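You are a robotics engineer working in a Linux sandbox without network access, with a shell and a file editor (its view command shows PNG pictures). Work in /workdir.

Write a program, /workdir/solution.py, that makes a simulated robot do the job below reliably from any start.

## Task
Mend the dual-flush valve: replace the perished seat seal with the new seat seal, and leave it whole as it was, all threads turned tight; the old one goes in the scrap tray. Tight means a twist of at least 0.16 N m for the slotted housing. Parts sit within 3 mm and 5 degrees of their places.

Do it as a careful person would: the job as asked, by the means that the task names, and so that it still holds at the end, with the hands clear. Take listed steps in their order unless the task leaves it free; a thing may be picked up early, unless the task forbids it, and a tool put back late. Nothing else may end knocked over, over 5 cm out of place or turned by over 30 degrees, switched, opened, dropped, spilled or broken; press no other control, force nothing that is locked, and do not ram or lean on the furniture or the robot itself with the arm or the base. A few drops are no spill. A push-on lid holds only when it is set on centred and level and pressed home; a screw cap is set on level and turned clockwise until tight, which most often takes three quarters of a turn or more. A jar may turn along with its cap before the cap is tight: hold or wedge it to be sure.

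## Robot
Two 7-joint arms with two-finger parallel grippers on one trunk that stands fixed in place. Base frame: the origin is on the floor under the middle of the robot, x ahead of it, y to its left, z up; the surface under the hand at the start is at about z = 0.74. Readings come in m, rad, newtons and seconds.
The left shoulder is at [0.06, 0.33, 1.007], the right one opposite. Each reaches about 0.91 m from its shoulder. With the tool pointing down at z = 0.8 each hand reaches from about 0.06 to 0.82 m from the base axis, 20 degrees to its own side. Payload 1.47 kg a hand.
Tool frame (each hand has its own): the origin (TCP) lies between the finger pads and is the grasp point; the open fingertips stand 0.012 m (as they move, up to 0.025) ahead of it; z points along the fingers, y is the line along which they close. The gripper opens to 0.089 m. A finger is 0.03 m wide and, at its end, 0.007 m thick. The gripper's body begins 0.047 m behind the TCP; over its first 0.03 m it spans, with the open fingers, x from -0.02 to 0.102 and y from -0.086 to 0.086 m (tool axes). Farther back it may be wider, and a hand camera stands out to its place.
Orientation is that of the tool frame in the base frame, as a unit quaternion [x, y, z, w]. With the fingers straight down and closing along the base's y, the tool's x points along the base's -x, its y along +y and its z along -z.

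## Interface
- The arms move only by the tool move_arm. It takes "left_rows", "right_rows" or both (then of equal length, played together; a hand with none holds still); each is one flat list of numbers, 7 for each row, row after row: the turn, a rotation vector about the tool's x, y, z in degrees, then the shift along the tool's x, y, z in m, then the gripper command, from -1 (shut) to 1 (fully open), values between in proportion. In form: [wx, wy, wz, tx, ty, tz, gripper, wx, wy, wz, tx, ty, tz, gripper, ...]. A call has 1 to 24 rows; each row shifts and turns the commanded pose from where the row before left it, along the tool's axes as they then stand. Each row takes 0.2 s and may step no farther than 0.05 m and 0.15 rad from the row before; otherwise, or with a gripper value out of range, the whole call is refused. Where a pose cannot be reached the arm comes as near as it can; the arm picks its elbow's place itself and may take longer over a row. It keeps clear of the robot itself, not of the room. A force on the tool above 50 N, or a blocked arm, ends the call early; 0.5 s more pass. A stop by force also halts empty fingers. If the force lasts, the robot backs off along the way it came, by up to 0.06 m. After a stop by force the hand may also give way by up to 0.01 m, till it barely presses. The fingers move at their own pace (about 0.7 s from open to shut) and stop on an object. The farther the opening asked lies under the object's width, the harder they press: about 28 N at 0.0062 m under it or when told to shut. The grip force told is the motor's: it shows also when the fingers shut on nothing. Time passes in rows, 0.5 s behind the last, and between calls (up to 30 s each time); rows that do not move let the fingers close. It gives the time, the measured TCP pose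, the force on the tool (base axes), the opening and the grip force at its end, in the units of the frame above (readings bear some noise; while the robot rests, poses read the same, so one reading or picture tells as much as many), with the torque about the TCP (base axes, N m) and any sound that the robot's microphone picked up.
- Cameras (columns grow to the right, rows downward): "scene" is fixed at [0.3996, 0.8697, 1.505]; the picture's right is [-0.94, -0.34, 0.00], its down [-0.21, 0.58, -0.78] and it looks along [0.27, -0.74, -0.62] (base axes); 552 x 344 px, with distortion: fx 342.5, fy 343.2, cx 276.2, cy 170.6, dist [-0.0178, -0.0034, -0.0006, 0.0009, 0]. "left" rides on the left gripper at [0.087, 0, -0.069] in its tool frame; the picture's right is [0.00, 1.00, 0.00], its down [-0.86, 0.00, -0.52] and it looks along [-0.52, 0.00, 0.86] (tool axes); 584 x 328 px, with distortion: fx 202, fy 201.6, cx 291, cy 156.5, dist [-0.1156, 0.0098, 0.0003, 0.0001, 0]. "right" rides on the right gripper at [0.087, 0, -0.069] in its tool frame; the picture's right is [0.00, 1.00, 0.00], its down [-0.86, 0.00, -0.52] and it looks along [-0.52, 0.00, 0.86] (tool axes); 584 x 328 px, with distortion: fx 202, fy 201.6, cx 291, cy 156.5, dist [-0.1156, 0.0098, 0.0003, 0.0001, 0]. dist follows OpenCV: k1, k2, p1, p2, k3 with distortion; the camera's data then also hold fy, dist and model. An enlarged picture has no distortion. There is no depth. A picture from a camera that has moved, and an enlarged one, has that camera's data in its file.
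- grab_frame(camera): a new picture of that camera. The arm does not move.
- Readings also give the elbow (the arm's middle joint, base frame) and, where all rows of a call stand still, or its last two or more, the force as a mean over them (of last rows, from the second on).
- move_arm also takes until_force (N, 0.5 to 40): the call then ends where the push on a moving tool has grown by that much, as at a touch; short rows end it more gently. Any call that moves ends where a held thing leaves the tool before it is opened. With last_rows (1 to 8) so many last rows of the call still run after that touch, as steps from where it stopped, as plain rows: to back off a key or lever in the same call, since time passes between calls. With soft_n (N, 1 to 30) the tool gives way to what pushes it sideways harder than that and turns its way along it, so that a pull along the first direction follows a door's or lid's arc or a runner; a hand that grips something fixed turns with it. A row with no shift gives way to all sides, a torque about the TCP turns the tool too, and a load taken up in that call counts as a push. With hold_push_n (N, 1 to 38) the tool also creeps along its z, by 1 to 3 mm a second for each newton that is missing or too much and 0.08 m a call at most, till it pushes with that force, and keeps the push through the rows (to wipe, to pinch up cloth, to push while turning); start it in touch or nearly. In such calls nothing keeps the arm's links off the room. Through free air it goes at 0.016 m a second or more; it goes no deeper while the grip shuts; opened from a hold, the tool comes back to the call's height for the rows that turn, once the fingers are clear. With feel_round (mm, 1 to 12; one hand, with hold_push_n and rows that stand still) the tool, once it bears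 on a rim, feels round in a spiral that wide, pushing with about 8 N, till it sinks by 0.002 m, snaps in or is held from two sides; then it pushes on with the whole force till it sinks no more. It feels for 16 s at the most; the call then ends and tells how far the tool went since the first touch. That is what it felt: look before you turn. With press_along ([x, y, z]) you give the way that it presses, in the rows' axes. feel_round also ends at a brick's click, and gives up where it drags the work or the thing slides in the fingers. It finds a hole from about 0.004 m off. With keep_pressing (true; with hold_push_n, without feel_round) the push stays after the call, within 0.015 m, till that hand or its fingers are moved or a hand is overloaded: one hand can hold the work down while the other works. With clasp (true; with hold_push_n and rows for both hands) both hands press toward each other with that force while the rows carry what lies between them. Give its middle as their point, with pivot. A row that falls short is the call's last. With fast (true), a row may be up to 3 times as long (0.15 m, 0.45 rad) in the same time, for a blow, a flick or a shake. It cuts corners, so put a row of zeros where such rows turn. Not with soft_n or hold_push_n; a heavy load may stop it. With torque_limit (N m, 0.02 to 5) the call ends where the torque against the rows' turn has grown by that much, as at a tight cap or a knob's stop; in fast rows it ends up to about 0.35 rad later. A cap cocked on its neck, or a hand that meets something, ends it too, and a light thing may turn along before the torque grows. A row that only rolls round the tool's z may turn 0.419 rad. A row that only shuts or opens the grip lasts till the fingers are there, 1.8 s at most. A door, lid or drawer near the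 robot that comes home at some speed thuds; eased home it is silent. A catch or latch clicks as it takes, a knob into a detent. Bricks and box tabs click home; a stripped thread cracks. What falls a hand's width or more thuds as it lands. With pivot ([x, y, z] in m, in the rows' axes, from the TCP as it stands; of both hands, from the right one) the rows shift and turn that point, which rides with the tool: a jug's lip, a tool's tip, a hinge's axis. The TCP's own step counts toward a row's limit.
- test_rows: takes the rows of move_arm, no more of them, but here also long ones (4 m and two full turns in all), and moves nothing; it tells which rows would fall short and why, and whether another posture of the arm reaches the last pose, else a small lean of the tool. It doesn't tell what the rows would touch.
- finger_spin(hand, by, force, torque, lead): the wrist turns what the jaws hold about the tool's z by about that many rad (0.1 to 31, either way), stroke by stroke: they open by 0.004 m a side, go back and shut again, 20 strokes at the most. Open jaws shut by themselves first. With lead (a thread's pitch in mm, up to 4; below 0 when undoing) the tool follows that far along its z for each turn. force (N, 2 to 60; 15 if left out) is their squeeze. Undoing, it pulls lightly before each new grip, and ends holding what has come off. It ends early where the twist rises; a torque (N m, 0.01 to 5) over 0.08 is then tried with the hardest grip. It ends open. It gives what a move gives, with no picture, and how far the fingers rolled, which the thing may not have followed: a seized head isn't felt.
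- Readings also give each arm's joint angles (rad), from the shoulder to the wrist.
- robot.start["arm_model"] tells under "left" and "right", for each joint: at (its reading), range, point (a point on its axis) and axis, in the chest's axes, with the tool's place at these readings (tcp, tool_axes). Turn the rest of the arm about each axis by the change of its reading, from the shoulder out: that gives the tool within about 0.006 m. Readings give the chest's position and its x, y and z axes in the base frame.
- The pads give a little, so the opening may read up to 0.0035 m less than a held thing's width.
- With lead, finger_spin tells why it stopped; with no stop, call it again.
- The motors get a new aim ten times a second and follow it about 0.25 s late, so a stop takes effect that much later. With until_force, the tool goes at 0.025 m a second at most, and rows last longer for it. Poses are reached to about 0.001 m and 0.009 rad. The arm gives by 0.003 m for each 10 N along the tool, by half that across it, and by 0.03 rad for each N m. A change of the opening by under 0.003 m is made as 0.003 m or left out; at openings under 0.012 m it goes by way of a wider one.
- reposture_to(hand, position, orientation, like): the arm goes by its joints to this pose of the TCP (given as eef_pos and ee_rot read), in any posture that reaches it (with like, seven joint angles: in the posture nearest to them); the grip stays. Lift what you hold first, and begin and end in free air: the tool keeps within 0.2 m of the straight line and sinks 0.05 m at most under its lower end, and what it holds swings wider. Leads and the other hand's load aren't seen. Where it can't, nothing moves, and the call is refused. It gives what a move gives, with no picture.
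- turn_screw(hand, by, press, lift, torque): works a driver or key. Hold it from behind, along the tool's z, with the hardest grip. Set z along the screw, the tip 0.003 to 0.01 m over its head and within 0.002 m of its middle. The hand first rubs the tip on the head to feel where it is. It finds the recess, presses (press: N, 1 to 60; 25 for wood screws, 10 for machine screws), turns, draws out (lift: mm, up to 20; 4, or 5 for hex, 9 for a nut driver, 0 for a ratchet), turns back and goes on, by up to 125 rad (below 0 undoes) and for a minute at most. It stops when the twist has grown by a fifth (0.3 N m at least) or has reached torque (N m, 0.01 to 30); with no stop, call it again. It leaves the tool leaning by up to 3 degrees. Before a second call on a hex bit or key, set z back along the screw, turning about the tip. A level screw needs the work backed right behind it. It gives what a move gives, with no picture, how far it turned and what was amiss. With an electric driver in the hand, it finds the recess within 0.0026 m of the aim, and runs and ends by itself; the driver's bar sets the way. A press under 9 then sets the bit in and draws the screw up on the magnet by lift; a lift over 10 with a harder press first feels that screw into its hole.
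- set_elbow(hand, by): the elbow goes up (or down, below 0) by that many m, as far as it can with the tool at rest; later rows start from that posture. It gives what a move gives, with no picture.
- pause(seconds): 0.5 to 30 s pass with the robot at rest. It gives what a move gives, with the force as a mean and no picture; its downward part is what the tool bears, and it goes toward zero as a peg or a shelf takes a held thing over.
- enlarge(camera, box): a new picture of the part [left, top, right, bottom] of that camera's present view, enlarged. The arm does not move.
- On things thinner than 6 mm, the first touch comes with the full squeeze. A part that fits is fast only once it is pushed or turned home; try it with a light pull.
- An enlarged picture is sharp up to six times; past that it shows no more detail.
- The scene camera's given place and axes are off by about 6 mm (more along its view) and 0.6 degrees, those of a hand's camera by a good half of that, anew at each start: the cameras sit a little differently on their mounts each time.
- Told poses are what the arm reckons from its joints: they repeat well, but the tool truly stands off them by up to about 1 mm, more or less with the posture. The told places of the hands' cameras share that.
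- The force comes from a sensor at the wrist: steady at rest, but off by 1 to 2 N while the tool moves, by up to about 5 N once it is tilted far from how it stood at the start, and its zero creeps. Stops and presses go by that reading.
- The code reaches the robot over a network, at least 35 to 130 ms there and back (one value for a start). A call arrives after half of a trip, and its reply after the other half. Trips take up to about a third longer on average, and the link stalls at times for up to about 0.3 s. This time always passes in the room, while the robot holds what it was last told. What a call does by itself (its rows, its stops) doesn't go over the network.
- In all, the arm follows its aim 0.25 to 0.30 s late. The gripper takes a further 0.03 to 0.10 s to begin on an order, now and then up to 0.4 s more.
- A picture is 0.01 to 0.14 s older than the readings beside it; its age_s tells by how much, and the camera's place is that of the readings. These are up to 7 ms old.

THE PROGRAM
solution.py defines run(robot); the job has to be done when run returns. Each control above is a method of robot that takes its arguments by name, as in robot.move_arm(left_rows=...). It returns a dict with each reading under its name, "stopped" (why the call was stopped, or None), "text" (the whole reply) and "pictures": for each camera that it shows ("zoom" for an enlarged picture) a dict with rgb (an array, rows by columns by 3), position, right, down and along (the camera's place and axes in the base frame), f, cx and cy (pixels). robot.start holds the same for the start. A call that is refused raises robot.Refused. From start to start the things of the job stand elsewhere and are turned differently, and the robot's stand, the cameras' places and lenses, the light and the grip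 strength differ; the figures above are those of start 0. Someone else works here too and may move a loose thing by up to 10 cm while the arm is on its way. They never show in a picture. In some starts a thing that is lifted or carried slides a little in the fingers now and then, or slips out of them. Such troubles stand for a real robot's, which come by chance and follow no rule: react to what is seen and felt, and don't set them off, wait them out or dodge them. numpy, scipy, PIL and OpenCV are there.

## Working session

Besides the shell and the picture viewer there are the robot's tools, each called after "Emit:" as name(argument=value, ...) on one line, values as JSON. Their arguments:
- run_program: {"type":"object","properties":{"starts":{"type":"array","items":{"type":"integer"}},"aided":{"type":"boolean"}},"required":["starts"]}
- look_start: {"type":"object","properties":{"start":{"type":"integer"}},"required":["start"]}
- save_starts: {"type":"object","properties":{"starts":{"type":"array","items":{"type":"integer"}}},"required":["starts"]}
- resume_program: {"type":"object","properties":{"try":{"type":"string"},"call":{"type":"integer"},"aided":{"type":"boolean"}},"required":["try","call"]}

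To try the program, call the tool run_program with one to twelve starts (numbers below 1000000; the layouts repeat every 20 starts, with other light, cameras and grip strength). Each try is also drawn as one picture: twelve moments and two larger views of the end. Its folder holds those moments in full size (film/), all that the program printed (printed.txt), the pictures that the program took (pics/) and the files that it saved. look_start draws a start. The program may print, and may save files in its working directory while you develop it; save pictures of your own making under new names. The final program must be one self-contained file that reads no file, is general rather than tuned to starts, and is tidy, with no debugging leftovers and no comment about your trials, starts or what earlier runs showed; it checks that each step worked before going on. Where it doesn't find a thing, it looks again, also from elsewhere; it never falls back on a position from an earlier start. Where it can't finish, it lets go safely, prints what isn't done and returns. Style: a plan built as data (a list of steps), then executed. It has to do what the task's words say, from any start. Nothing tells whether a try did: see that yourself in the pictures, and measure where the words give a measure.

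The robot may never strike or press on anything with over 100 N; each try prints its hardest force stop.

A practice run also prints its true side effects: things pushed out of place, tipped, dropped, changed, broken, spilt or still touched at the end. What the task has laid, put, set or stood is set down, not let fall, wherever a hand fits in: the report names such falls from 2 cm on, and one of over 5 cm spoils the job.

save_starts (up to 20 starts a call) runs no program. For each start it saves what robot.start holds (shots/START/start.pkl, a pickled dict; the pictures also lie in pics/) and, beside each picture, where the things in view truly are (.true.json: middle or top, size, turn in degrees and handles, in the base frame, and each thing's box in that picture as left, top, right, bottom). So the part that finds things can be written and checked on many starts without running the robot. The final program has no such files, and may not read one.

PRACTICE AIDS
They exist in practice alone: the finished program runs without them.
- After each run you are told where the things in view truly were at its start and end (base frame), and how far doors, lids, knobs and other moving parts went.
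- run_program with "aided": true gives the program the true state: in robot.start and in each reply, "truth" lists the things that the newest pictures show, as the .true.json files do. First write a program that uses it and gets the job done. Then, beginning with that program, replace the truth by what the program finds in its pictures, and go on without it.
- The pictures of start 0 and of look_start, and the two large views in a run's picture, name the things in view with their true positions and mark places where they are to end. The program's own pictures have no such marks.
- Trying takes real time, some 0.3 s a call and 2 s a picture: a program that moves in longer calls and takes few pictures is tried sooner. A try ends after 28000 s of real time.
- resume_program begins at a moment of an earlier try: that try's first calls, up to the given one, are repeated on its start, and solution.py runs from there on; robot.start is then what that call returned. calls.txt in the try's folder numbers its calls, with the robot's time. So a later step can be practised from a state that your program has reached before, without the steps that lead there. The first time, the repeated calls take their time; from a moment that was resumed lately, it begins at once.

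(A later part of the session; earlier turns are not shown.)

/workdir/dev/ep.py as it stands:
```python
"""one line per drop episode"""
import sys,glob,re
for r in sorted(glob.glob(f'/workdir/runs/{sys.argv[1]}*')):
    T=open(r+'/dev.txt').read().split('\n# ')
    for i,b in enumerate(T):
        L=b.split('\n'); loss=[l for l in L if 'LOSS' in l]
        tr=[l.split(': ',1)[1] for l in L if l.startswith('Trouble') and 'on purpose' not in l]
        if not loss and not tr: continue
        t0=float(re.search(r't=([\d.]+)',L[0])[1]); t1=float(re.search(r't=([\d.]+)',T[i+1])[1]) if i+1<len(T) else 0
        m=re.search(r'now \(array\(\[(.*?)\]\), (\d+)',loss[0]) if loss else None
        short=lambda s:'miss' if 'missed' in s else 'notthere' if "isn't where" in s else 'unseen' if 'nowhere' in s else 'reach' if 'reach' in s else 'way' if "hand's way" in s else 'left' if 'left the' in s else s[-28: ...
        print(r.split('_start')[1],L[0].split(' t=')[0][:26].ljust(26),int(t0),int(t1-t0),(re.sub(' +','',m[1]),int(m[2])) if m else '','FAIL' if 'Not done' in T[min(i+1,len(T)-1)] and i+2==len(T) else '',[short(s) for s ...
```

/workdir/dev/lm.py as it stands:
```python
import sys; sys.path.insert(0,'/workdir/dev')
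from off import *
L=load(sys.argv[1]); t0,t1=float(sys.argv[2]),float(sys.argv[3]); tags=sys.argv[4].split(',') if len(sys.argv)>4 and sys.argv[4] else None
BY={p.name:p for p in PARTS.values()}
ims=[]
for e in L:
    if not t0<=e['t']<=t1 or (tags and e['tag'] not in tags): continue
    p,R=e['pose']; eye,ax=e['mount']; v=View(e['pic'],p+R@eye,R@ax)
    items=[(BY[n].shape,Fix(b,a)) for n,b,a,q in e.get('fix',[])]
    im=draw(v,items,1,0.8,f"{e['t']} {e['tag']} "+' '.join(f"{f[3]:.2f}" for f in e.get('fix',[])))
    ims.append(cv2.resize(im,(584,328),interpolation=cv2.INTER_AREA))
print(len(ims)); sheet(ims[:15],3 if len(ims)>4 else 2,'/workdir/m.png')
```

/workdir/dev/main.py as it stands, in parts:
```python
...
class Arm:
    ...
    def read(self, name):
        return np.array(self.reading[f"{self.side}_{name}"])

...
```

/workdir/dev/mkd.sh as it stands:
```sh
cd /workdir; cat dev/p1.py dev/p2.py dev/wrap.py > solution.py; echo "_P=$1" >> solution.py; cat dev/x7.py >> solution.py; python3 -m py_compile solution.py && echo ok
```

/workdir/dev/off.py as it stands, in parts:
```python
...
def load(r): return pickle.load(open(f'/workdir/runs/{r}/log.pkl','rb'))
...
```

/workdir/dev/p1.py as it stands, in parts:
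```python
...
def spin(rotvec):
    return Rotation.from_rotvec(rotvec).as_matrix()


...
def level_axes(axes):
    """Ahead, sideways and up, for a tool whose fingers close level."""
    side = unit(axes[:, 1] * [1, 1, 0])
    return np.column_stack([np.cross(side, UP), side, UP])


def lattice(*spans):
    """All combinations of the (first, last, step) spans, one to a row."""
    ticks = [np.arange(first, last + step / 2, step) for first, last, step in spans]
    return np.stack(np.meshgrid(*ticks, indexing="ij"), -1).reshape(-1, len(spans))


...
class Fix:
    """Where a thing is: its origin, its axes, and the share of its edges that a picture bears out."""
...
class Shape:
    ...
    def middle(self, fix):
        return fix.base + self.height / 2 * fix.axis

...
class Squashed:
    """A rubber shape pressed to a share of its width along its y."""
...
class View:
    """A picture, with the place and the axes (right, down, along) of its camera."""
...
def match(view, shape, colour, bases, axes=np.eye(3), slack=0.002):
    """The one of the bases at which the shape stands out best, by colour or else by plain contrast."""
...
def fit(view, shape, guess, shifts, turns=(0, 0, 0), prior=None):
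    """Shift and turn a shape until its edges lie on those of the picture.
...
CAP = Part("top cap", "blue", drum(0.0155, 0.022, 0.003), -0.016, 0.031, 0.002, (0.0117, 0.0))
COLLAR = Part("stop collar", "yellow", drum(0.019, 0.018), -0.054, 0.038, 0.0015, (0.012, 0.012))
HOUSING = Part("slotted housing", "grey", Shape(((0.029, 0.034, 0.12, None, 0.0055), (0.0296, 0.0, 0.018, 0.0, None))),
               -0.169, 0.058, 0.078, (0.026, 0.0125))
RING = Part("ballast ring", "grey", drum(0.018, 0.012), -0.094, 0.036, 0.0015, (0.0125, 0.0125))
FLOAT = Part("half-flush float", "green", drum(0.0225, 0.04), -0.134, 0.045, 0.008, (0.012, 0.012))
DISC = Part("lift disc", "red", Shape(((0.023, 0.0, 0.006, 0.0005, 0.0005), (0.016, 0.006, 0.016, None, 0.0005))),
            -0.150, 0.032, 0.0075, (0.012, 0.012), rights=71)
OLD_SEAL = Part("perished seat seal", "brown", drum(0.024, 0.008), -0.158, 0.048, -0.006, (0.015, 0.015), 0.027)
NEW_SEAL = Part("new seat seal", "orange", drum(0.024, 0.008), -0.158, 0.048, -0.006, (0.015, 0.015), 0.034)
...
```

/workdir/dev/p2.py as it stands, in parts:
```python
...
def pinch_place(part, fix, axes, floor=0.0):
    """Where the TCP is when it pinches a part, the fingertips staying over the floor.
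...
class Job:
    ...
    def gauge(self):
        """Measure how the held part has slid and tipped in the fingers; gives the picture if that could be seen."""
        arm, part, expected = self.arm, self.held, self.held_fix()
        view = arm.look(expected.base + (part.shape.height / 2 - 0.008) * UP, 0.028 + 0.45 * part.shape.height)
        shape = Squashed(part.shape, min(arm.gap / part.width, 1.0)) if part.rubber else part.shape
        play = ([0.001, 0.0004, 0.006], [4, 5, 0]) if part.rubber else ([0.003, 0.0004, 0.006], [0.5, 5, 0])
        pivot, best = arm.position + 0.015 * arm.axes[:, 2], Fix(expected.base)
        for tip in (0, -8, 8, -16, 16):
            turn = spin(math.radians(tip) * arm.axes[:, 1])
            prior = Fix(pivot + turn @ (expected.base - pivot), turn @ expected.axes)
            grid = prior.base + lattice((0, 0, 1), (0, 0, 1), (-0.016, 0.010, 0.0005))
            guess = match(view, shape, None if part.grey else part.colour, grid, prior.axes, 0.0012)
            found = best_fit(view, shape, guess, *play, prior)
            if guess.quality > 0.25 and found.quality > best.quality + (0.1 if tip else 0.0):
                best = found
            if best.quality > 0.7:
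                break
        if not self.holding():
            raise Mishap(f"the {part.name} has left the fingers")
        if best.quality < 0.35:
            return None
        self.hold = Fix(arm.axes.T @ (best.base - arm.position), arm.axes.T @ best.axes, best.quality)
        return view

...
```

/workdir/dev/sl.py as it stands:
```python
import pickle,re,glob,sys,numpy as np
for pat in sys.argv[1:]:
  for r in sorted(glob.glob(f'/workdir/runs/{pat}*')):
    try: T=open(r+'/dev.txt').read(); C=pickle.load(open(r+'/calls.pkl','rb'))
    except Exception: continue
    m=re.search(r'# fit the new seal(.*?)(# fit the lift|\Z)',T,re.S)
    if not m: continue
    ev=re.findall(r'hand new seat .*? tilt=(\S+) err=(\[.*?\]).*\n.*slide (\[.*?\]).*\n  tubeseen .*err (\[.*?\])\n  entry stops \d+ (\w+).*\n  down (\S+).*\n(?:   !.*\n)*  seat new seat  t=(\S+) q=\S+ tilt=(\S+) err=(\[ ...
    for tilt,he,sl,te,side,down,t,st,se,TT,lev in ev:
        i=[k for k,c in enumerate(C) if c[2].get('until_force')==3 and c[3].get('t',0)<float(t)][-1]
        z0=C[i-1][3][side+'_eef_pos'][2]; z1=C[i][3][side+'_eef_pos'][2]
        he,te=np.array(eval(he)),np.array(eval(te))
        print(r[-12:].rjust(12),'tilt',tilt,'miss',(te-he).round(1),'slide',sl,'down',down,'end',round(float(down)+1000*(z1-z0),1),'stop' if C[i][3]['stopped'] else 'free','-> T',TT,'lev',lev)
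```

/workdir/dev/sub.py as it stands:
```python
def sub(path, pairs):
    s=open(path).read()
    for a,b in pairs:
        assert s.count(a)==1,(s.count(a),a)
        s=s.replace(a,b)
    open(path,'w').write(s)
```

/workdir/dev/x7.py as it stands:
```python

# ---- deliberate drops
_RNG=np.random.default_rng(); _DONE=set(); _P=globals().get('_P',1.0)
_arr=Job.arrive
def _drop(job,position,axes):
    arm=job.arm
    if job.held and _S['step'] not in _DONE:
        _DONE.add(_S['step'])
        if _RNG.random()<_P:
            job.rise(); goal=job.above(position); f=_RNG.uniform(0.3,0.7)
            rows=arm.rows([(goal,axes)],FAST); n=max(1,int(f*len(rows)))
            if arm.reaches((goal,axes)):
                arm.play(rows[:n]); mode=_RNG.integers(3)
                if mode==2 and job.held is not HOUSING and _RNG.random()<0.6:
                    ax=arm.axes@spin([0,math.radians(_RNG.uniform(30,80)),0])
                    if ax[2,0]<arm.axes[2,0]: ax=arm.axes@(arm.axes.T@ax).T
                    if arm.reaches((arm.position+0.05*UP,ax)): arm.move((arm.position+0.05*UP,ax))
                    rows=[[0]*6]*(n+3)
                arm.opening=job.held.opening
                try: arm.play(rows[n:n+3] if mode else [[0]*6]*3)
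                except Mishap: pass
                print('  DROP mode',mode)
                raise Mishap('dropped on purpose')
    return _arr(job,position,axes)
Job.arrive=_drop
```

Emit:
run_program(starts=[79,80,81,82,83,85,86,87,88,89,90,91], aided=true)

```text
start 79: the program ran to its end; ended at 716 s after 477 calls; force stops 0; side effects: none; picture: runs/043_start79/film.png
truly, at the start (base frame, m): new seat seal middle [0.658, 0.099, 0.76], turned -81.0 degrees; stop collar middle [0.66, -0.19, 0.934], turned -90.0 degrees; slotted housing middle [0.66, -0.19, 0.865], turned -90.0 degrees; top cap middle [0.66, -0.19, 0.974], turned -90.0 degrees; scrap top [0.641, -0.515, 0.744], turned -76.0 degrees
truly, at the end (base frame, m): new seat seal middle [0.66, -0.19, 0.825], turned -104.0 degrees; stop collar middle [0.66, -0.189, 0.934], turned -90.0 degrees; slotted housing middle [0.66, -0.19, 0.865], turned -75.0 degrees; top cap middle [0.66, -0.19, 0.974], turned -90.0 degrees; perished seat seal middle [0.633, -0.514, 0.748], turned -111.0 degrees; scrap top [0.641, -0.515, 0.744], turned -76.0 degrees
Trouble while trying to fit the lift disc: the lift disc isn't where it seemed to be
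The valve is mended.

start 80: the program ran to its end; ended at 825 s after 522 calls; force stops 0; side effects: none; picture: runs/043_start80/film.png
truly, at the start (base frame, m): new seat seal middle [0.623, 0.455, 0.76], turned -83.0 degrees; stop collar middle [0.61, 0.16, 0.934], turned -90.0 degrees; slotted housing middle [0.61, 0.16, 0.865], turned -90.0 degrees; top cap middle [0.61, 0.16, 0.974], turned -90.0 degrees; perished seat seal middle [0.61, 0.16, 0.825], turned -90.0 degrees; scrap top [0.612, -0.101, 0.744], turned -57.0 degrees
truly, at the end (base frame, m): new seat seal middle [0.61, 0.16, 0.825], turned -113.0 degrees; lift disc middle [0.611, 0.16, 0.837], turned -90.0 degrees; half-flush float middle [0.61, 0.159, 0.865], turned -90.0 degrees; stop collar middle [0.61, 0.16, 0.934], turned -90.0 degrees; slotted housing middle [0.61, 0.16, 0.865], turned -70.0 degrees; top cap middle [0.61, 0.16, 0.974], turned -91.0 degrees; perished seat seal middle [0.609, -0.092, 0.748], turned -108.0 degrees; scrap top [0.613, -0.101, 0.744], turned -57.0 degrees
Trouble while trying to fit the ballast ring: the ballast ring catches on its way down
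The valve is mended.

start 81: the program ran to its end; ended at 701 s after 460 calls; force stops 0; side effects: none; picture: runs/043_start81/film.png
truly, at the start (base frame, m): new seat seal middle [0.684, 0.12, 0.76], turned -103.0 degrees; stop collar middle [0.66, -0.19, 0.934], turned -90.0 degrees; slotted housing middle [0.66, -0.19, 0.865], turned -90.0 degrees; top cap middle [0.66, -0.19, 0.974], turned -90.0 degrees; scrap top [0.666, -0.514, 0.744], turned -127.0 degrees
truly, at the end (base frame, m): new seat seal middle [0.66, -0.189, 0.825], turned -132.0 degrees; stop collar middle [0.661, -0.189, 0.934], turned -90.0 degrees; slotted housing middle [0.66, -0.19, 0.865], turned -71.0 degrees; top cap middle [0.66, -0.19, 0.974], turned -90.0 degrees; perished seat seal middle [0.659, -0.51, 0.748], turned -119.0 degrees; scrap top [0.666, -0.514, 0.744], turned -127.0 degrees
The valve is mended.

start 82: the program ran to its end; ended at 716 s after 462 calls; force stops 0; side effects: none; picture: runs/043_start82/film.png
truly, at the start (base frame, m): new seat seal middle [0.599, 0.244, 0.76], turned -64.0 degrees; stop collar middle [0.61, -0.04, 0.934], turned -90.0 degrees; slotted housing middle [0.61, -0.04, 0.865], turned -90.0 degrees; top cap middle [0.61, -0.04, 0.974], turned -90.0 degrees; scrap top [0.649, -0.351, 0.744], turned -115.0 degrees
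truly, at the end (base frame, m): new seat seal middle [0.61, -0.04, 0.825], turned -91.0 degrees; stop collar middle [0.61, -0.04, 0.934], turned -90.0 degrees; slotted housing middle [0.61, -0.04, 0.865], turned -69.0 degrees; top cap middle [0.61, -0.04, 0.974], turned -91.0 degrees; perished seat seal middle [0.642, -0.351, 0.748], turned -130.0 degrees; scrap top [0.649, -0.351, 0.744], turned -115.0 degrees
The valve is mended.

start 83: the program ran to its end; ended at 719 s after 474 calls; force stops 0; side effects: none; picture: runs/043_start83/film.png
truly, at the start (base frame, m): new seat seal middle [0.608, 0.276, 0.76], turned -63.0 degrees; stop collar middle [0.61, -0.04, 0.934], turned -90.0 degrees; slotted housing middle [0.61, -0.04, 0.865], turned -90.0 degrees; top cap middle [0.61, -0.04, 0.974], turned -90.0 degrees; perished seat seal middle [0.61, -0.04, 0.825], turned -90.0 degrees; scrap top [0.659, -0.313, 0.744], turned -70.0 degrees
truly, at the end (base frame, m): new seat seal middle [0.61, -0.039, 0.825], turned -93.0 degrees; stop collar middle [0.61, -0.039, 0.934], turned -90.0 degrees; slotted housing middle [0.61, -0.04, 0.865], turned -67.0 degrees; top cap middle [0.61, -0.04, 0.974], turned -91.0 degrees; perished seat seal middle [0.651, -0.315, 0.748], turned -116.0 degrees; scrap top [0.659, -0.313, 0.744], turned -70.0 degrees
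The valve is mended.

start 85: the program ran to its end; ended at 701 s after 451 calls; force stops 0; side effects: none; picture: runs/043_start85/film.png
truly, at the start (base frame, m): new seat seal middle [0.623, 0.428, 0.76], turned -80.0 degrees; stop collar middle [0.61, 0.16, 0.934], turned -90.0 degrees; slotted housing middle [0.61, 0.16, 0.865], turned -90.0 degrees; top cap middle [0.61, 0.16, 0.974], turned -90.0 degrees; perished seat seal middle [0.61, 0.16, 0.825], turned -90.0 degrees; scrap top [0.593, -0.108, 0.744], turned -75.0 degrees
truly, at the end (base frame, m): new seat seal middle [0.609, 0.16, 0.825], turned -106.0 degrees; lift disc middle [0.611, 0.16, 0.837], turned -90.0 degrees; half-flush float middle [0.61, 0.159, 0.865], turned -90.0 degrees; ballast ring middle [0.61, 0.16, 0.891], turned -90.0 degrees; stop collar middle [0.61, 0.16, 0.934], turned -91.0 degrees; slotted housing middle [0.61, 0.16, 0.865], turned -69.0 degrees; top cap middle [0.61, 0.16, 0.974], turned -90.0 degrees; perished seat seal middle [0.587, -0.104, 0.748], turned -121.0 degrees; scrap top [0.593, -0.108, 0.744], turned -75.0 degrees
The valve is mended.

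start 86: the program ran to its end; ended at 723 s after 457 calls; force stops 0; side effects: none; picture: runs/043_start86/film.png
truly, at the start (base frame, m): new seat seal middle [0.654, -0.029, 0.76], turned -91.0 degrees; stop collar middle [0.61, -0.34, 0.934], turned -90.0 degrees; slotted housing middle [0.61, -0.34, 0.865], turned -90.0 degrees; top cap middle [0.61, -0.34, 0.974], turned -90.0 degrees; scrap top [0.592, -0.584, 0.744], turned -75.0 degrees
truly, at the end (base frame, m): new seat seal middle [0.611, -0.34, 0.825], turned -119.0 degrees; stop collar middle [0.611, -0.34, 0.934], turned -92.0 degrees; slotted housing middle [0.61, -0.34, 0.865], turned -70.0 degrees; top cap middle [0.61, -0.34, 0.974], turned -90.0 degrees; perished seat seal middle [0.584, -0.583, 0.748], turned -109.0 degrees; scrap top [0.593, -0.584, 0.744], turned -75.0 degrees
The valve is mended.

start 87: the program ran to its end; ended at 794 s after 518 calls; force stops 0; side effects: none; picture: runs/043_start87/film.png
truly, at the start (base frame, m): new seat seal middle [0.642, 0.372, 0.76], turned -82.0 degrees; stop collar middle [0.61, 0.06, 0.934], turned -90.0 degrees; slotted housing middle [0.61, 0.06, 0.865], turned -90.0 degrees; top cap middle [0.61, 0.06, 0.974], turned -90.0 degrees; scrap top [0.657, -0.233, 0.744], turned -59.0 degrees
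truly, at the end (base frame, m): new seat seal middle [0.61, 0.059, 0.825], turned -175.0 degrees; lift disc middle [0.61, 0.06, 0.837], turned -90.0 degrees; stop collar middle [0.61, 0.061, 0.934], turned -89.0 degrees; slotted housing middle [0.61, 0.06, 0.865], turned -70.0 degrees; top cap middle [0.61, 0.06, 0.974], turned -90.0 degrees; perished seat seal middle [0.653, -0.236, 0.748], turned -117.0 degrees; scrap top [0.658, -0.233, 0.744], turned -59.0 degrees
Trouble while trying to fit the new seal: the new seat seal has left the fingers
The valve is mended.

start 88: the program ran to its end; ended at 684 s after 463 calls; force stops 0; side effects: none; picture: runs/043_start88/film.png
truly, at the start (base frame, m): new seat seal middle [0.659, 0.198, 0.76], turned -94.0 degrees; stop collar middle [0.66, -0.09, 0.934], turned -90.0 degrees; slotted housing middle [0.66, -0.09, 0.865], turned -90.0 degrees; top cap middle [0.66, -0.09, 0.974], turned -90.0 degrees; scrap top [0.646, -0.344, 0.744], turned -64.0 degrees
truly, at the end (base frame, m): new seat seal middle [0.66, -0.09, 0.825], turned -118.0 degrees; stop collar middle [0.66, -0.09, 0.934], turned -91.0 degrees; slotted housing middle [0.66, -0.09, 0.865], turned -70.0 degrees; top cap middle [0.66, -0.09, 0.974], turned -96.0 degrees; perished seat seal middle [0.637, -0.346, 0.748], turned -109.0 degrees; scrap top [0.647, -0.344, 0.744], turned -64.0 degrees
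The valve is mended.

start 89: the program ran to its end; ended at 770 s after 510 calls; force stops 0; side effects: none; picture: runs/043_start89/film.png
truly, at the start (base frame, m): new seat seal middle [0.635, 0.261, 0.76], turned -99.0 degrees; stop collar middle [0.61, -0.04, 0.934], turned -90.0 degrees; slotted housing middle [0.61, -0.04, 0.865], turned -90.0 degrees; top cap middle [0.61, -0.04, 0.974], turned -90.0 degrees; perished seat seal middle [0.61, -0.04, 0.825], turned -90.0 degrees; scrap top [0.617, -0.266, 0.744], turned -74.0 degrees
truly, at the end (base frame, m): new seat seal middle [0.609, -0.04, 0.825], turned -123.0 degrees; stop collar middle [0.61, -0.039, 0.934], turned -91.0 degrees; slotted housing middle [0.61, -0.04, 0.865], turned -67.0 degrees; top cap middle [0.61, -0.04, 0.974], turned -90.0 degrees; perished seat seal middle [0.61, -0.269, 0.748], turned -111.0 degrees; scrap top [0.619, -0.266, 0.744], turned -74.0 degrees
Trouble while trying to fit the float: the half-flush float doesn't sit right in the fingers
The valve is mended.

start 90: the program ran to its end; ended at 711 s after 455 calls; force stops 0; side effects: none; picture: runs/043_start90/film.png
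truly, at the start (base frame, m): new seat seal middle [0.651, 0.123, 0.76], turned -93.0 degrees; stop collar middle [0.66, -0.19, 0.934], turned -90.0 degrees; slotted housing middle [0.66, -0.19, 0.865], turned -90.0 degrees; top cap middle [0.66, -0.19, 0.974], turned -90.0 degrees; scrap top [0.672, -0.462, 0.744], turned -83.0 degrees
truly, at the end (base frame, m): new seat seal middle [0.661, -0.19, 0.825], turned -117.0 degrees; stop collar middle [0.661, -0.19, 0.934], turned -90.0 degrees; slotted housing middle [0.66, -0.19, 0.865], turned -69.0 degrees; top cap middle [0.66, -0.19, 0.974], turned -90.0 degrees; perished seat seal middle [0.664, -0.461, 0.748], turned -113.0 degrees; scrap top [0.672, -0.462, 0.744], turned -83.0 degrees
The valve is mended.

start 91: the program ran to its end; ended at 723 s after 466 calls; force stops 0; side effects: none; picture: runs/043_start91/film.png
truly, at the start (base frame, m): new seat seal middle [0.625, 0.311, 0.76], turned -71.0 degrees; stop collar middle [0.61, 0.06, 0.934], turned -90.0 degrees; slotted housing middle [0.61, 0.06, 0.865], turned -90.0 degrees; top cap middle [0.61, 0.06, 0.974], turned -90.0 degrees; scrap top [0.628, -0.193, 0.744], turned -88.0 degrees
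truly, at the end (base frame, m): new seat seal middle [0.609, 0.06, 0.825], turned -94.0 degrees; lift disc middle [0.611, 0.06, 0.837], turned -90.0 degrees; stop collar middle [0.61, 0.06, 0.934], turned -90.0 degrees; slotted housing middle [0.61, 0.06, 0.865], turned -75.0 degrees; top cap middle [0.61, 0.06, 0.974], turned -90.0 degrees; perished seat seal middle [0.62, -0.197, 0.748], turned -111.0 degrees; scrap top [0.628, -0.193, 0.744], turned -88.0 degrees
The valve is mended.
```

```bash
cd /workdir; awk '/# fit the ballast ring/,/# fit the housing/' runs/043_start80/dev.txt | cut -c1-170; python3 dev/sl.py 04[23]; python3 dev/ep.py 043 | cut -c1-200
```

```text
# fit the ballast ring t=478.0 call=291
  spot ballast r t=483.4 q=0.95 tilt=0.0 err=[-1.4, -0.3, 0.8] T=0 yaw=-44.0
  exam ballast r t=483.4 q=0.82 tilt=0.0 err=[-0.4, 0.6, 0.6] T=0 yaw=-44.0
  choose left pick at [-0.14  0.4 ] d 0.47 lean 42 swing 16 room 48.9 cost 0.0 spent 1
  near ballast r t=492.2 q=0.90 tilt=0.0 err=[1.5, -0.4, 0.5] T=0 yaw=-44.0
  hand ballast r t=500.5 q=0.90 tilt=1.9 err=[5.7, -0.7, -1.2] T=0 yaw=-43.0
     slide [4.2, 0.0, -1.4] gap 0.036 gf 27.8
  hand ballast r t=509.1 q=0.92 tilt=3.9 err=[8.3, 0.3, -1.5] T=0 yaw=-90.0
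     slide [6.4, 0.0, -2.3] gap 0.036 gf 27.6
  tubeseen g=1.00 q=1.00 shift [0.0, 0.7, -0.3] err [0.9, 0.2, 0.6]
  entry stops 1 left True
  hand ballast r t=526.2 q=0.73 tilt=5.5 err=[8.9, -0.7, 5.7] T=23 yaw=-89.0
     slide [9.8, -0.0, 5.2] gap 0.036 gf 28.0
  hand ballast r t=532.8 q=0.69 tilt=5.3 err=[10.2, -0.8, 5.0] T=23 yaw=-89.0
     slide [10.1, 0.0, 5.3] gap 0.036 gf 27.7
Trouble while trying to fit the ballast ring: the ballast ring catches on its way down
  LOSS ballast ring t 541.9 hand at [ 0.009 -0.     0.23 ] now (array([-0.001,  0.001,  0.231]), 9) True
  hand ballast r t=547.0 q=0.67 tilt=6.7 err=[8.7, -0.5, -2.3] T=9 yaw=-88.0
     slide [8.8, 0.1, -1.4] gap 0.036 gf 28.0
  choose left lay at [-0.15  0.39] d 0.46 lean 35 swing 16 room 48.6 cost 0.042 spent 1
  mouth g=0.80 q=0.84 shift [-0.1, -0.5, -0.0] err [0.7, -1.1, 0.8]
  spot ballast r t=575.0 q=0.96 tilt=0.0 err=[-0.7, 1.6, 0.8] T=0 yaw=-41.0
  exam ballast r t=575.0 q=0.88 tilt=0.0 err=[0.8, 0.4, 0.6] T=0 yaw=-41.0
  choose left pick at [-0.15  0.39] d 0.46 lean 42 swing 16 room 49.6 cost 0.0 spent 1
  near ballast r t=584.7 q=0.90 tilt=0.0 err=[2.5, -0.2, 0.5] T=0 yaw=-41.0
  hand ballast r t=592.9 q=0.89 tilt=0.2 err=[2.0, -0.4, 1.0] T=0 yaw=-41.0
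     slide [-0.1, -0.0, -0.0] gap 0.0356 gf 27.6
  hand ballast r t=599.5 q=0.91 tilt=0.7 err=[1.6, -1.0, 1.4] T=1 yaw=-87.0
     slide [-0.6, -0.0, 0.3] gap 0.0356 gf 28.0
  tubeseen g=0.93 q=0.94 shift [-0.1, -0.1, -0.3] err [0.8, -0.7, 0.6]
  entry stops 0 left True
  down 2.7 [ 0.3  0.  -0.2] stops 0
  seat ballast r t=617.0 q=0.94 tilt=1.7 err=[0.9, -0.8, -1.4] T=0 yaw=-87.0
     level -2.2
# fit the housing t=617.0 call=387
/042_start84 tilt 0.4 miss [ 0.8  0.  -0.6] slide [-0.7, 0.0, -2.8] down 10.0 end 5.3 free -> T 0 lev 0.6
/042_start94 tilt 3.1 miss [ 1.   0.1 -0.2] slide [0.4, 0.1, -0.6] down 10.4 end 4.2 free -> T 0 lev -0.8
/043_start79 tilt 2.0 miss [ 0.6 -0.3 -0.4] slide [-0.2, 0.1, -2.7] down 7.5 end 1.3 free -> T 0 lev -0.4
/043_start80 tilt 1.9 miss [-0.1 -0.2 -0.5] slide [0.5, -0.1, -2.0] down 10.2 end 5.5 free -> T 0 lev -0.8
/043_start81 tilt 1.5 miss [-0.2 -0.1 -0.7] slide [0.7, 0.1, -2.0] down 8.9 end 3.8 free -> T 0 lev -0.4
/043_start82 tilt 1.0 miss [0.8 0.3 0. ] slide [0.5, -0.3, -2.4] down 7.4 end 3.7 free -> T 0 lev -0.1
/043_start83 tilt 1.7 miss [-0.1  0.  -0.7] slide [0.2, -0.1, -1.8] down 10.3 end 5.8 free -> T 0 lev -0.1
/043_start85 tilt 0.8 miss [ 1.2  0.  -0.6] slide [0.2, 0.3, -1.8] down 10.4 end 3.7 free -> T 0 lev -0.3
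/043_start86 tilt 1.5 miss [ 1.6  0.3 -0.7] slide [0.0, 0.0, -1.4] down 9.3 end 3.3 free -> T 0 lev -0.8
/043_start87 tilt 1.0 miss [-0.1  0.4 -0.7] slide [0.3, -0.3, -7.1] down 10.1 end 5.3 free -> T 0 lev 0.4
/043_start88 tilt 1.4 miss [ 0.5  0.2 -0.3] slide [0.4, -0.1, -2.9] down 7.5 end 3.0 free -> T 0 lev -0.3
/043_start89 tilt 2.1 miss [-0.1 -0.2 -1.1] slide [0.3, 0.2, -3.2] down 6.7 end 2.8 free -> T 0 lev -0.3
/043_start90 tilt 2.8 miss [ 1.7 -0.2 -0.6] slide [0.0, 0.1, -1.3] down 10.4 end 6.0 free -> T 0 lev -0.0
/043_start91 tilt 1.7 miss [ 0.1  0.  -0.8] slide [0.6, 0.1, -2.7] down 10.3 end 4.1 free -> T 0 lev -0.6
79 fit the lift disc          360 68   ['notthere']
80 fit the ballast ring       478 139 ('-0.001,0.001,0.231', 9)  ['ring catches on its way down']
87 fit the new seal           329 118 ('0.031,0.302,0.02', 26)  ['left']
89 fit the float              425 99 ('0.,-0.,0.27', 4)  ["n't sit right in the fingers"]
```

```bash
cd /workdir; python3 dev/lm.py 043_start80 490 600 gauge; python3 - <<'E'
import re,glob,collections,numpy as np
D=collections.defaultdict(list)
for r in sorted(glob.glob('/workdir/runs/03[47]*')+glob.glob('/workdir/runs/04[23]*')):
    try: T=open(r+'/dev.txt').read()
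    except Exception: continue
    for m in re.finditer(r'  hand (.{7,9}) t=(\S+) q=(\S+) tilt=(\S+) err=\[(.*?)\] T=(\d+).*\n +slide \[(.*?)\]',T):
        e=np.array([float(x) for x in m[5].split(',')]); s=np.array([float(x) for x in m[7].split(',')])
        if np.linalg.norm(e)<20: D[m[1]].append([*e,*s,float(m[4]),int(m[6])])
for k,v in D.items():
    v=np.array(v); print(k,len(v),'err ahead',np.percentile(v[:,0],[0,5,50,95,100]).round(1),'true slide ahead',np.percentile(v[:,3]-v[:,0],[0,5,50,95,100]).round(1),'true z',np.percentile(v[:,5]-v[:,2],[0,5,50,95,100]).round(1),'T',np.percentile((v[:,7]+90)%180-90,[50,95,100]))
E
```

```text
7
top cap 117 err ahead [-2.1 -1.3 -0.3  0.9  2. ] true slide ahead [-2.2 -1.5  0.5  1.7  2.2] true z [-2.7 -1.6 -0.4  0.7  2. ] T [0. 1. 3.]
stop coll 117 err ahead [-1.  -0.4  0.4  1.3  1.6] true slide ahead [-2.  -1.7 -0.6  0.7  1.2] true z [-2.3 -1.7 -0.1  1.2  2.3] T [0. 1. 3.]
slotted h 117 err ahead [-1.3 -0.8  0.   0.6  1. ] true slide ahead [-2.7 -2.  -0.1  1.3  1.7] true z [-6.3 -3.3 -0.4  0.8  1.1] T [0. 1. 2.]
ballast r 122 err ahead [-1.9 -0.6  0.5  3.1 10.2] true slide ahead [-2.4 -1.9 -0.7  1.9  4.1] true z [-3.3 -1.5 -0.   1.4  3.3] T [ 0.  1. 23.]
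half-flus 118 err ahead [-1.7 -1.  -0.1  0.6  1.1] true slide ahead [-2.2 -1.2 -0.1  1.1  1.6] true z [-4.  -1.5  0.   1.1  2.1] T [0. 1. 5.]
lift disc 115 err ahead [-1.7 -0.9 -0.2  0.6  1. ] true slide ahead [-1.8 -1.   0.2  1.2  1.9] true z [-3.3 -1.7 -0.2  0.7  1.3] T [0. 1. 3.]
perished  41 err ahead [-2.1 -1.4 -0.5  0.3  1.6] true slide ahead [-3.  -0.4  0.8  1.9  2.5] true z [-9.3 -4.7 -2.7 -1.2 -0.3] T [ 1.  3. 16.]
new seat  78 err ahead [-2.8 -1.4 -0.1  0.9  1. ] true slide ahead [-1.  -0.6  0.2  1.5  3.2] true z [-7.7 -4.4 -2.5 -0.5  3. ] T [1. 2. 5.]
```

View /workdir/m.png

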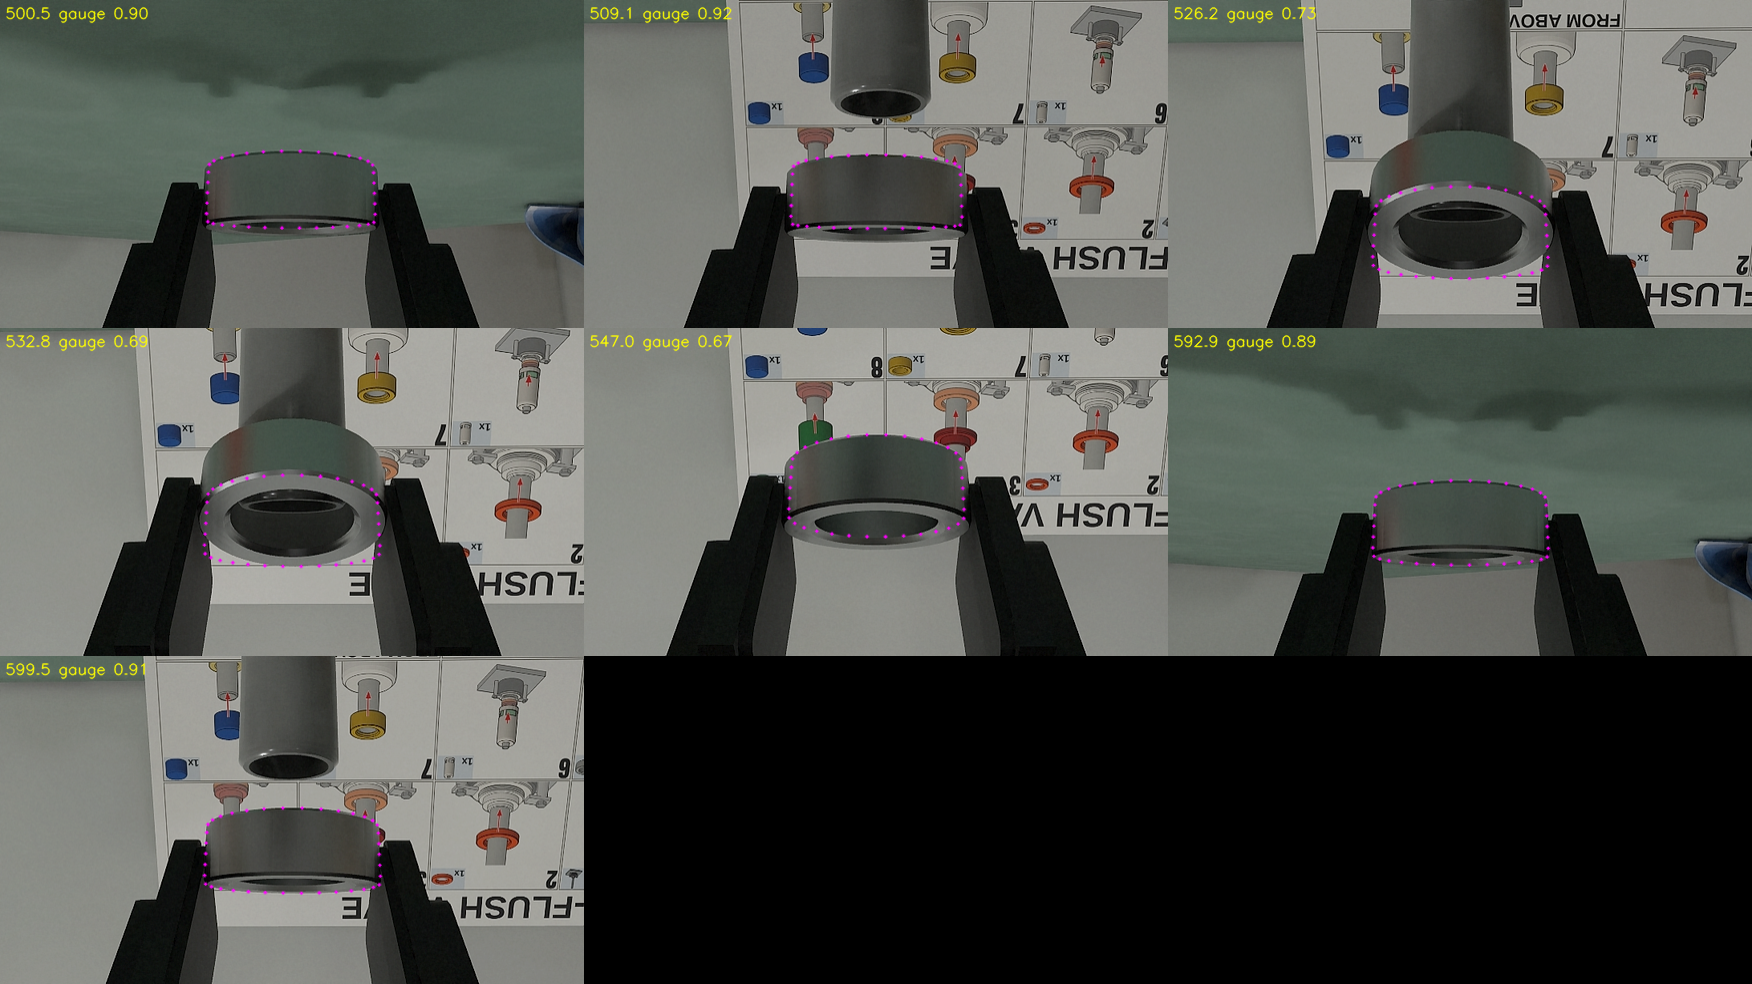

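```bash
cd /workdir; cat > dev/g1.py <<'E'
import sys,glob,pickle,collections; sys.path.insert(0,'/workdir/dev')
exec(open('/workdir/dev/p1.py').read()+open('/workdir/dev/p2.py').read())
import os
BY={p.name:p for p in (CAP,COLLAR,HOUSING,RING,FLOAT,DISC,OLD_SEAL,NEW_SEAL)}
if not os.path.exists('/workdir/dev/gc.pkl'):
    G=[]
    for r in sorted(glob.glob('/workdir/runs/03[3479]*')+glob.glob('/workdir/runs/04[23]*')):
        try: L=pickle.load(open(r+'/log.pkl','rb'))
        except Exception: continue
        prev=None
        for i,e in enumerate(L):
            if e['tag']=='gauge' and e.get('fix') and e['fix'][0][0] in e['truth'] and 'fit' in e['step']+'fit'*('press' in e['step']):
                n=e['fix'][0][0]; chain=prev==i-1; prev=i
                G.append(dict(run=r[-12:],t=e['t'],n=n,chain=chain,pic=e['pic'],pose=e['pose'],mount=e['mount'],gap=e['gap'],truth=e['truth'][n],old=e['fix'][0]))
    pickle.dump(G,open('/workdir/dev/gc.pkl','wb'))
G=pickle.load(open('/workdir/dev/gc.pkl','rb'))
def bf(view, shape, guess, shifts, turns, prior, na):
    nudges = np.array([[0, 0, 0], [0, 0, 0.002], [0, 0, -0.002]]+([[na, 0, 0], [-na, 0, 0]] if na else []))
    fits = [fit(view, shape, Fix(guess.base + guess.axes @ nudge, guess.axes), shifts, turns, prior) for nudge in nudges]
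    return max(fits, key=lambda found: found.quality - 0.03 * (found is not fits[0]))
def gauge(g,hold,ah,na,bored):
    part=BY[g['n']]; p,R=g['pose']; eye,ax=g['mount']; view=View(g['pic'],p+R@eye,R@ax)
    if hold is None:
        F=level_axes(R); b=-pinch_place(part,Fix(np.zeros(3)),R,-1.0); hold=Fix(R.T@b,R.T@F)
    expected=Fix(p+R@hold.base,R@hold.axes)
    sh=part.bored if bored else part.shape
    shape = Squashed(part.shape, min(g['gap'] / part.width, 1.0)) if part.rubber else sh
    play = ([0.001, 0.0004, 0.006], [4, 5, 0]) if part.rubber else ([ah, 0.0004, 0.006], [0.5, 5, 0])
    pivot, best = p + 0.015 * R[:, 2], Fix(expected.base)
    for tip in (0, -8, 8, -16, 16):
        turn = spin(math.radians(tip) * R[:, 1])
        prior = Fix(pivot + turn @ (expected.base - pivot), turn @ expected.axes)
        grid = prior.base + lattice((0, 0, 1), (0, 0, 1), (-0.016, 0.010, 0.0005))
        guess = match(view, part.shape if not part.rubber else shape, None if part.grey else part.colour, grid, prior.axes, 0.0012)
        found = bf(view, shape, guess, *play, prior, na)
        if guess.quality > 0.25 and found.quality > best.quality + (0.1 if tip else 0.0): best = found
        if best.quality > 0.7: break
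    if best.quality<0.35: return hold,None
    err=(part.shape.middle(best)-g['truth']['centre'])@level_axes(R)*1000
    return Fix(R.T@(best.base-p),R.T@best.axes),(*err,best.tilt-abs((g['truth']['tilt']+90)%180-90),best.quality)
for n in [n for n in BY if any(a in n for a in sys.argv[1].split(','))]:
  for var in eval(sys.argv[2]):
    E=[]; hold=None
    for g in G:
        if g['n']!=n: continue
        hold,e=gauge(g,hold if g['chain'] else None,*var)
        if e and g['chain'] and abs((g['truth']['tilt']+90)%180-90)<12: E.append(e)
    E=np.array(E); print(n,var,len(E),'ahead',np.percentile(E[:,0],[0,5,50,95,100]).round(1),'rms',E[:,0].std().round(2),'z',np.percentile(E[:,2],[0,50,100]).round(1),'tilt',np.percentile(E[:,3],[0,50,95,100]).round(1),'q',np.percentile(E[:,4],[0,50]).round(2),flush=True)
E
time python3 dev/g1.py ring "[(0.003,0.003,0),(0.001,0.003,0),(0.001,0,0),(0.0005,0,0),(0.003,0,0),(0.001,0,1),(0.0005,0,1)]"
```

```text
ballast ring (0.003, 0.003, 0) 54 ahead [-0.9 -0.6  0.6  4.8  8.2] rms 1.75 z [-2.6  0.4  1.8] tilt [-1.1  0.3  1.9  4.9] q [0.79 0.88]
ballast ring (0.001, 0.003, 0) 54 ahead [-3.  -2.2  0.8  1.9  2.4] rms 1.2 z [-1.2  0.4  2. ] tilt [-1.   0.3  0.9  1. ] q [0.74 0.86]
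ballast ring (0.001, 0, 0) 54 ahead [-3.  -2.2  0.8  1.9  2.4] rms 1.24 z [-1.2  0.4  2. ] tilt [-1.   0.3  0.9  4.2] q [0.74 0.86]
ballast ring (0.0005, 0, 0) 54 ahead [-3.2 -2.5  0.9  2.   2.6] rms 1.35 z [-1.2  0.4  2.9] tilt [-0.9  0.4  1.   2.6] q [0.72 0.86]
ballast ring (0.003, 0, 0) 54 ahead [-0.9 -0.6  0.6  4.8  8.2] rms 1.77 z [-2.6  0.3  1.8] tilt [-1.1  0.3  2.4  4.9] q [0.74 0.87]
ballast ring (0.001, 0, 1) 54 ahead [-3.  -2.2  0.8  1.9  2.4] rms 1.24 z [-1.2  0.4  2. ] tilt [-1.   0.3  0.9  4.2] q [0.74 0.86]
ballast ring (0.0005, 0, 1) 54 ahead [-3.2 -2.5  0.9  2.   2.6] rms 1.35 z [-1.2  0.4  2.9] tilt [-0.9  0.4  1.   2.6] q [0.72 0.86]
real	0m28.549s
user	0m25.843s
sys	0m2.638s
```

```bash
cd /workdir; (python3 dev/g1.py ring "[(0.0013,0.003,0),(0.0016,0.003,0),(0.002,0.003,0)]"; python3 dev/g1.py cap,collar "[(0.003,0.003,0),(0.0015,0.003,0)]") > /tmp/a.txt & python3 dev/g1.py hous,float,disc "[(0.003,0.003,0),(0.0015,0.003,0)]"; wait; cat /tmp/a.txt
```

```text
slotted housing (0.003, 0.003, 0) 54 ahead [-0.9 -0.5  0.1  0.9  1.1] rms 0.41 z [-0.6  0.8  2.6] tilt [-0.9  0.4  1.5  2.1] q [0.62 0.81]
slotted housing (0.0015, 0.003, 0) 54 ahead [-0.8 -0.5  0.1  0.9  1.2] rms 0.43 z [-0.6  0.8  2.6] tilt [-0.8  0.4  1.4  2. ] q [0.62 0.81]
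half-flush float (0.003, 0.003, 0) 55 ahead [-1.  -0.6 -0.1  0.4  0.8] rms 0.36 z [-0.5  0.5  2.4] tilt [-0.6  0.2  0.6  1. ] q [0.65 0.76]
half-flush float (0.0015, 0.003, 0) 55 ahead [-1.  -0.6 -0.1  0.5  0.7] rms 0.36 z [-0.5  0.5  2.4] tilt [-0.6  0.2  0.7  1. ] q [0.65 0.76]
lift disc (0.003, 0.003, 0) 57 ahead [-1.6 -1.  -0.2  0.6  1. ] rms 0.52 z [-1.2  0.3  2. ] tilt [-0.7  0.2  0.7  0.8] q [0.86 0.91]
lift disc (0.0015, 0.003, 0) 57 ahead [-1.5 -1.  -0.3  0.5  0.9] rms 0.48 z [-1.2  0.3  2. ] tilt [-0.7  0.2  0.6  0.7] q [0.84 0.91]
ballast ring (0.0013, 0.003, 0) 54 ahead [-2.2 -1.9  0.7  1.8  2.2] rms 1.01 z [-1.2  0.4  1.9] tilt [-1.   0.3  0.8  1. ] q [0.74 0.87]
ballast ring (0.0016, 0.003, 0) 54 ahead [-1.8 -1.2  0.7  1.8  2.1] rms 0.86 z [-1.1  0.5  1.8] tilt [-1.   0.3  0.8  0.9] q [0.74 0.87]
ballast ring (0.002, 0.003, 0) 54 ahead [-1.1 -0.6  0.6  1.7  2.1] rms 0.7 z [-1.1  0.4  1.8] tilt [-1.1  0.3  0.6  0.9] q [0.74 0.88]
top cap (0.003, 0.003, 0) 53 ahead [-1.5 -1.2 -0.3  0.8  1. ] rms 0.59 z [-1.1  0.5  1.4] tilt [-0.9  0.3  2.   2.5] q [0.71 0.83]
top cap (0.0015, 0.003, 0) 53 ahead [-1.5 -1.4 -0.4  0.6  0.8] rms 0.55 z [-1.   0.4  1.5] tilt [-0.9  0.3  1.1  1.9] q [0.71 0.84]
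stop collar (0.003, 0.003, 0) 54 ahead [-0.7 -0.4  0.5  1.3  1.6] rms 0.53 z [-1.5  0.4  2.3] tilt [-0.7  0.2  0.6  0.9] q [0.77 0.89]
stop collar (0.0015, 0.003, 0) 54 ahead [-0.7 -0.3  0.4  1.2  1.6] rms 0.52 z [-1.5  0.4  2.2] tilt [-0.7  0.2  0.6  0.8] q [0.77 0.89]
```

```bash
cd /workdir; python3 - <<'E'
import sys; sys.path.insert(0,'dev')
from sub import sub
sub('dev/p2.py',[("([0.003, 0.0004, 0.006], [0.5, 5, 0])","([0.0018, 0.0004, 0.006], [0.5, 5, 0])")])
E
sh dev/mkd.sh 0.35
```

```text
ok
```

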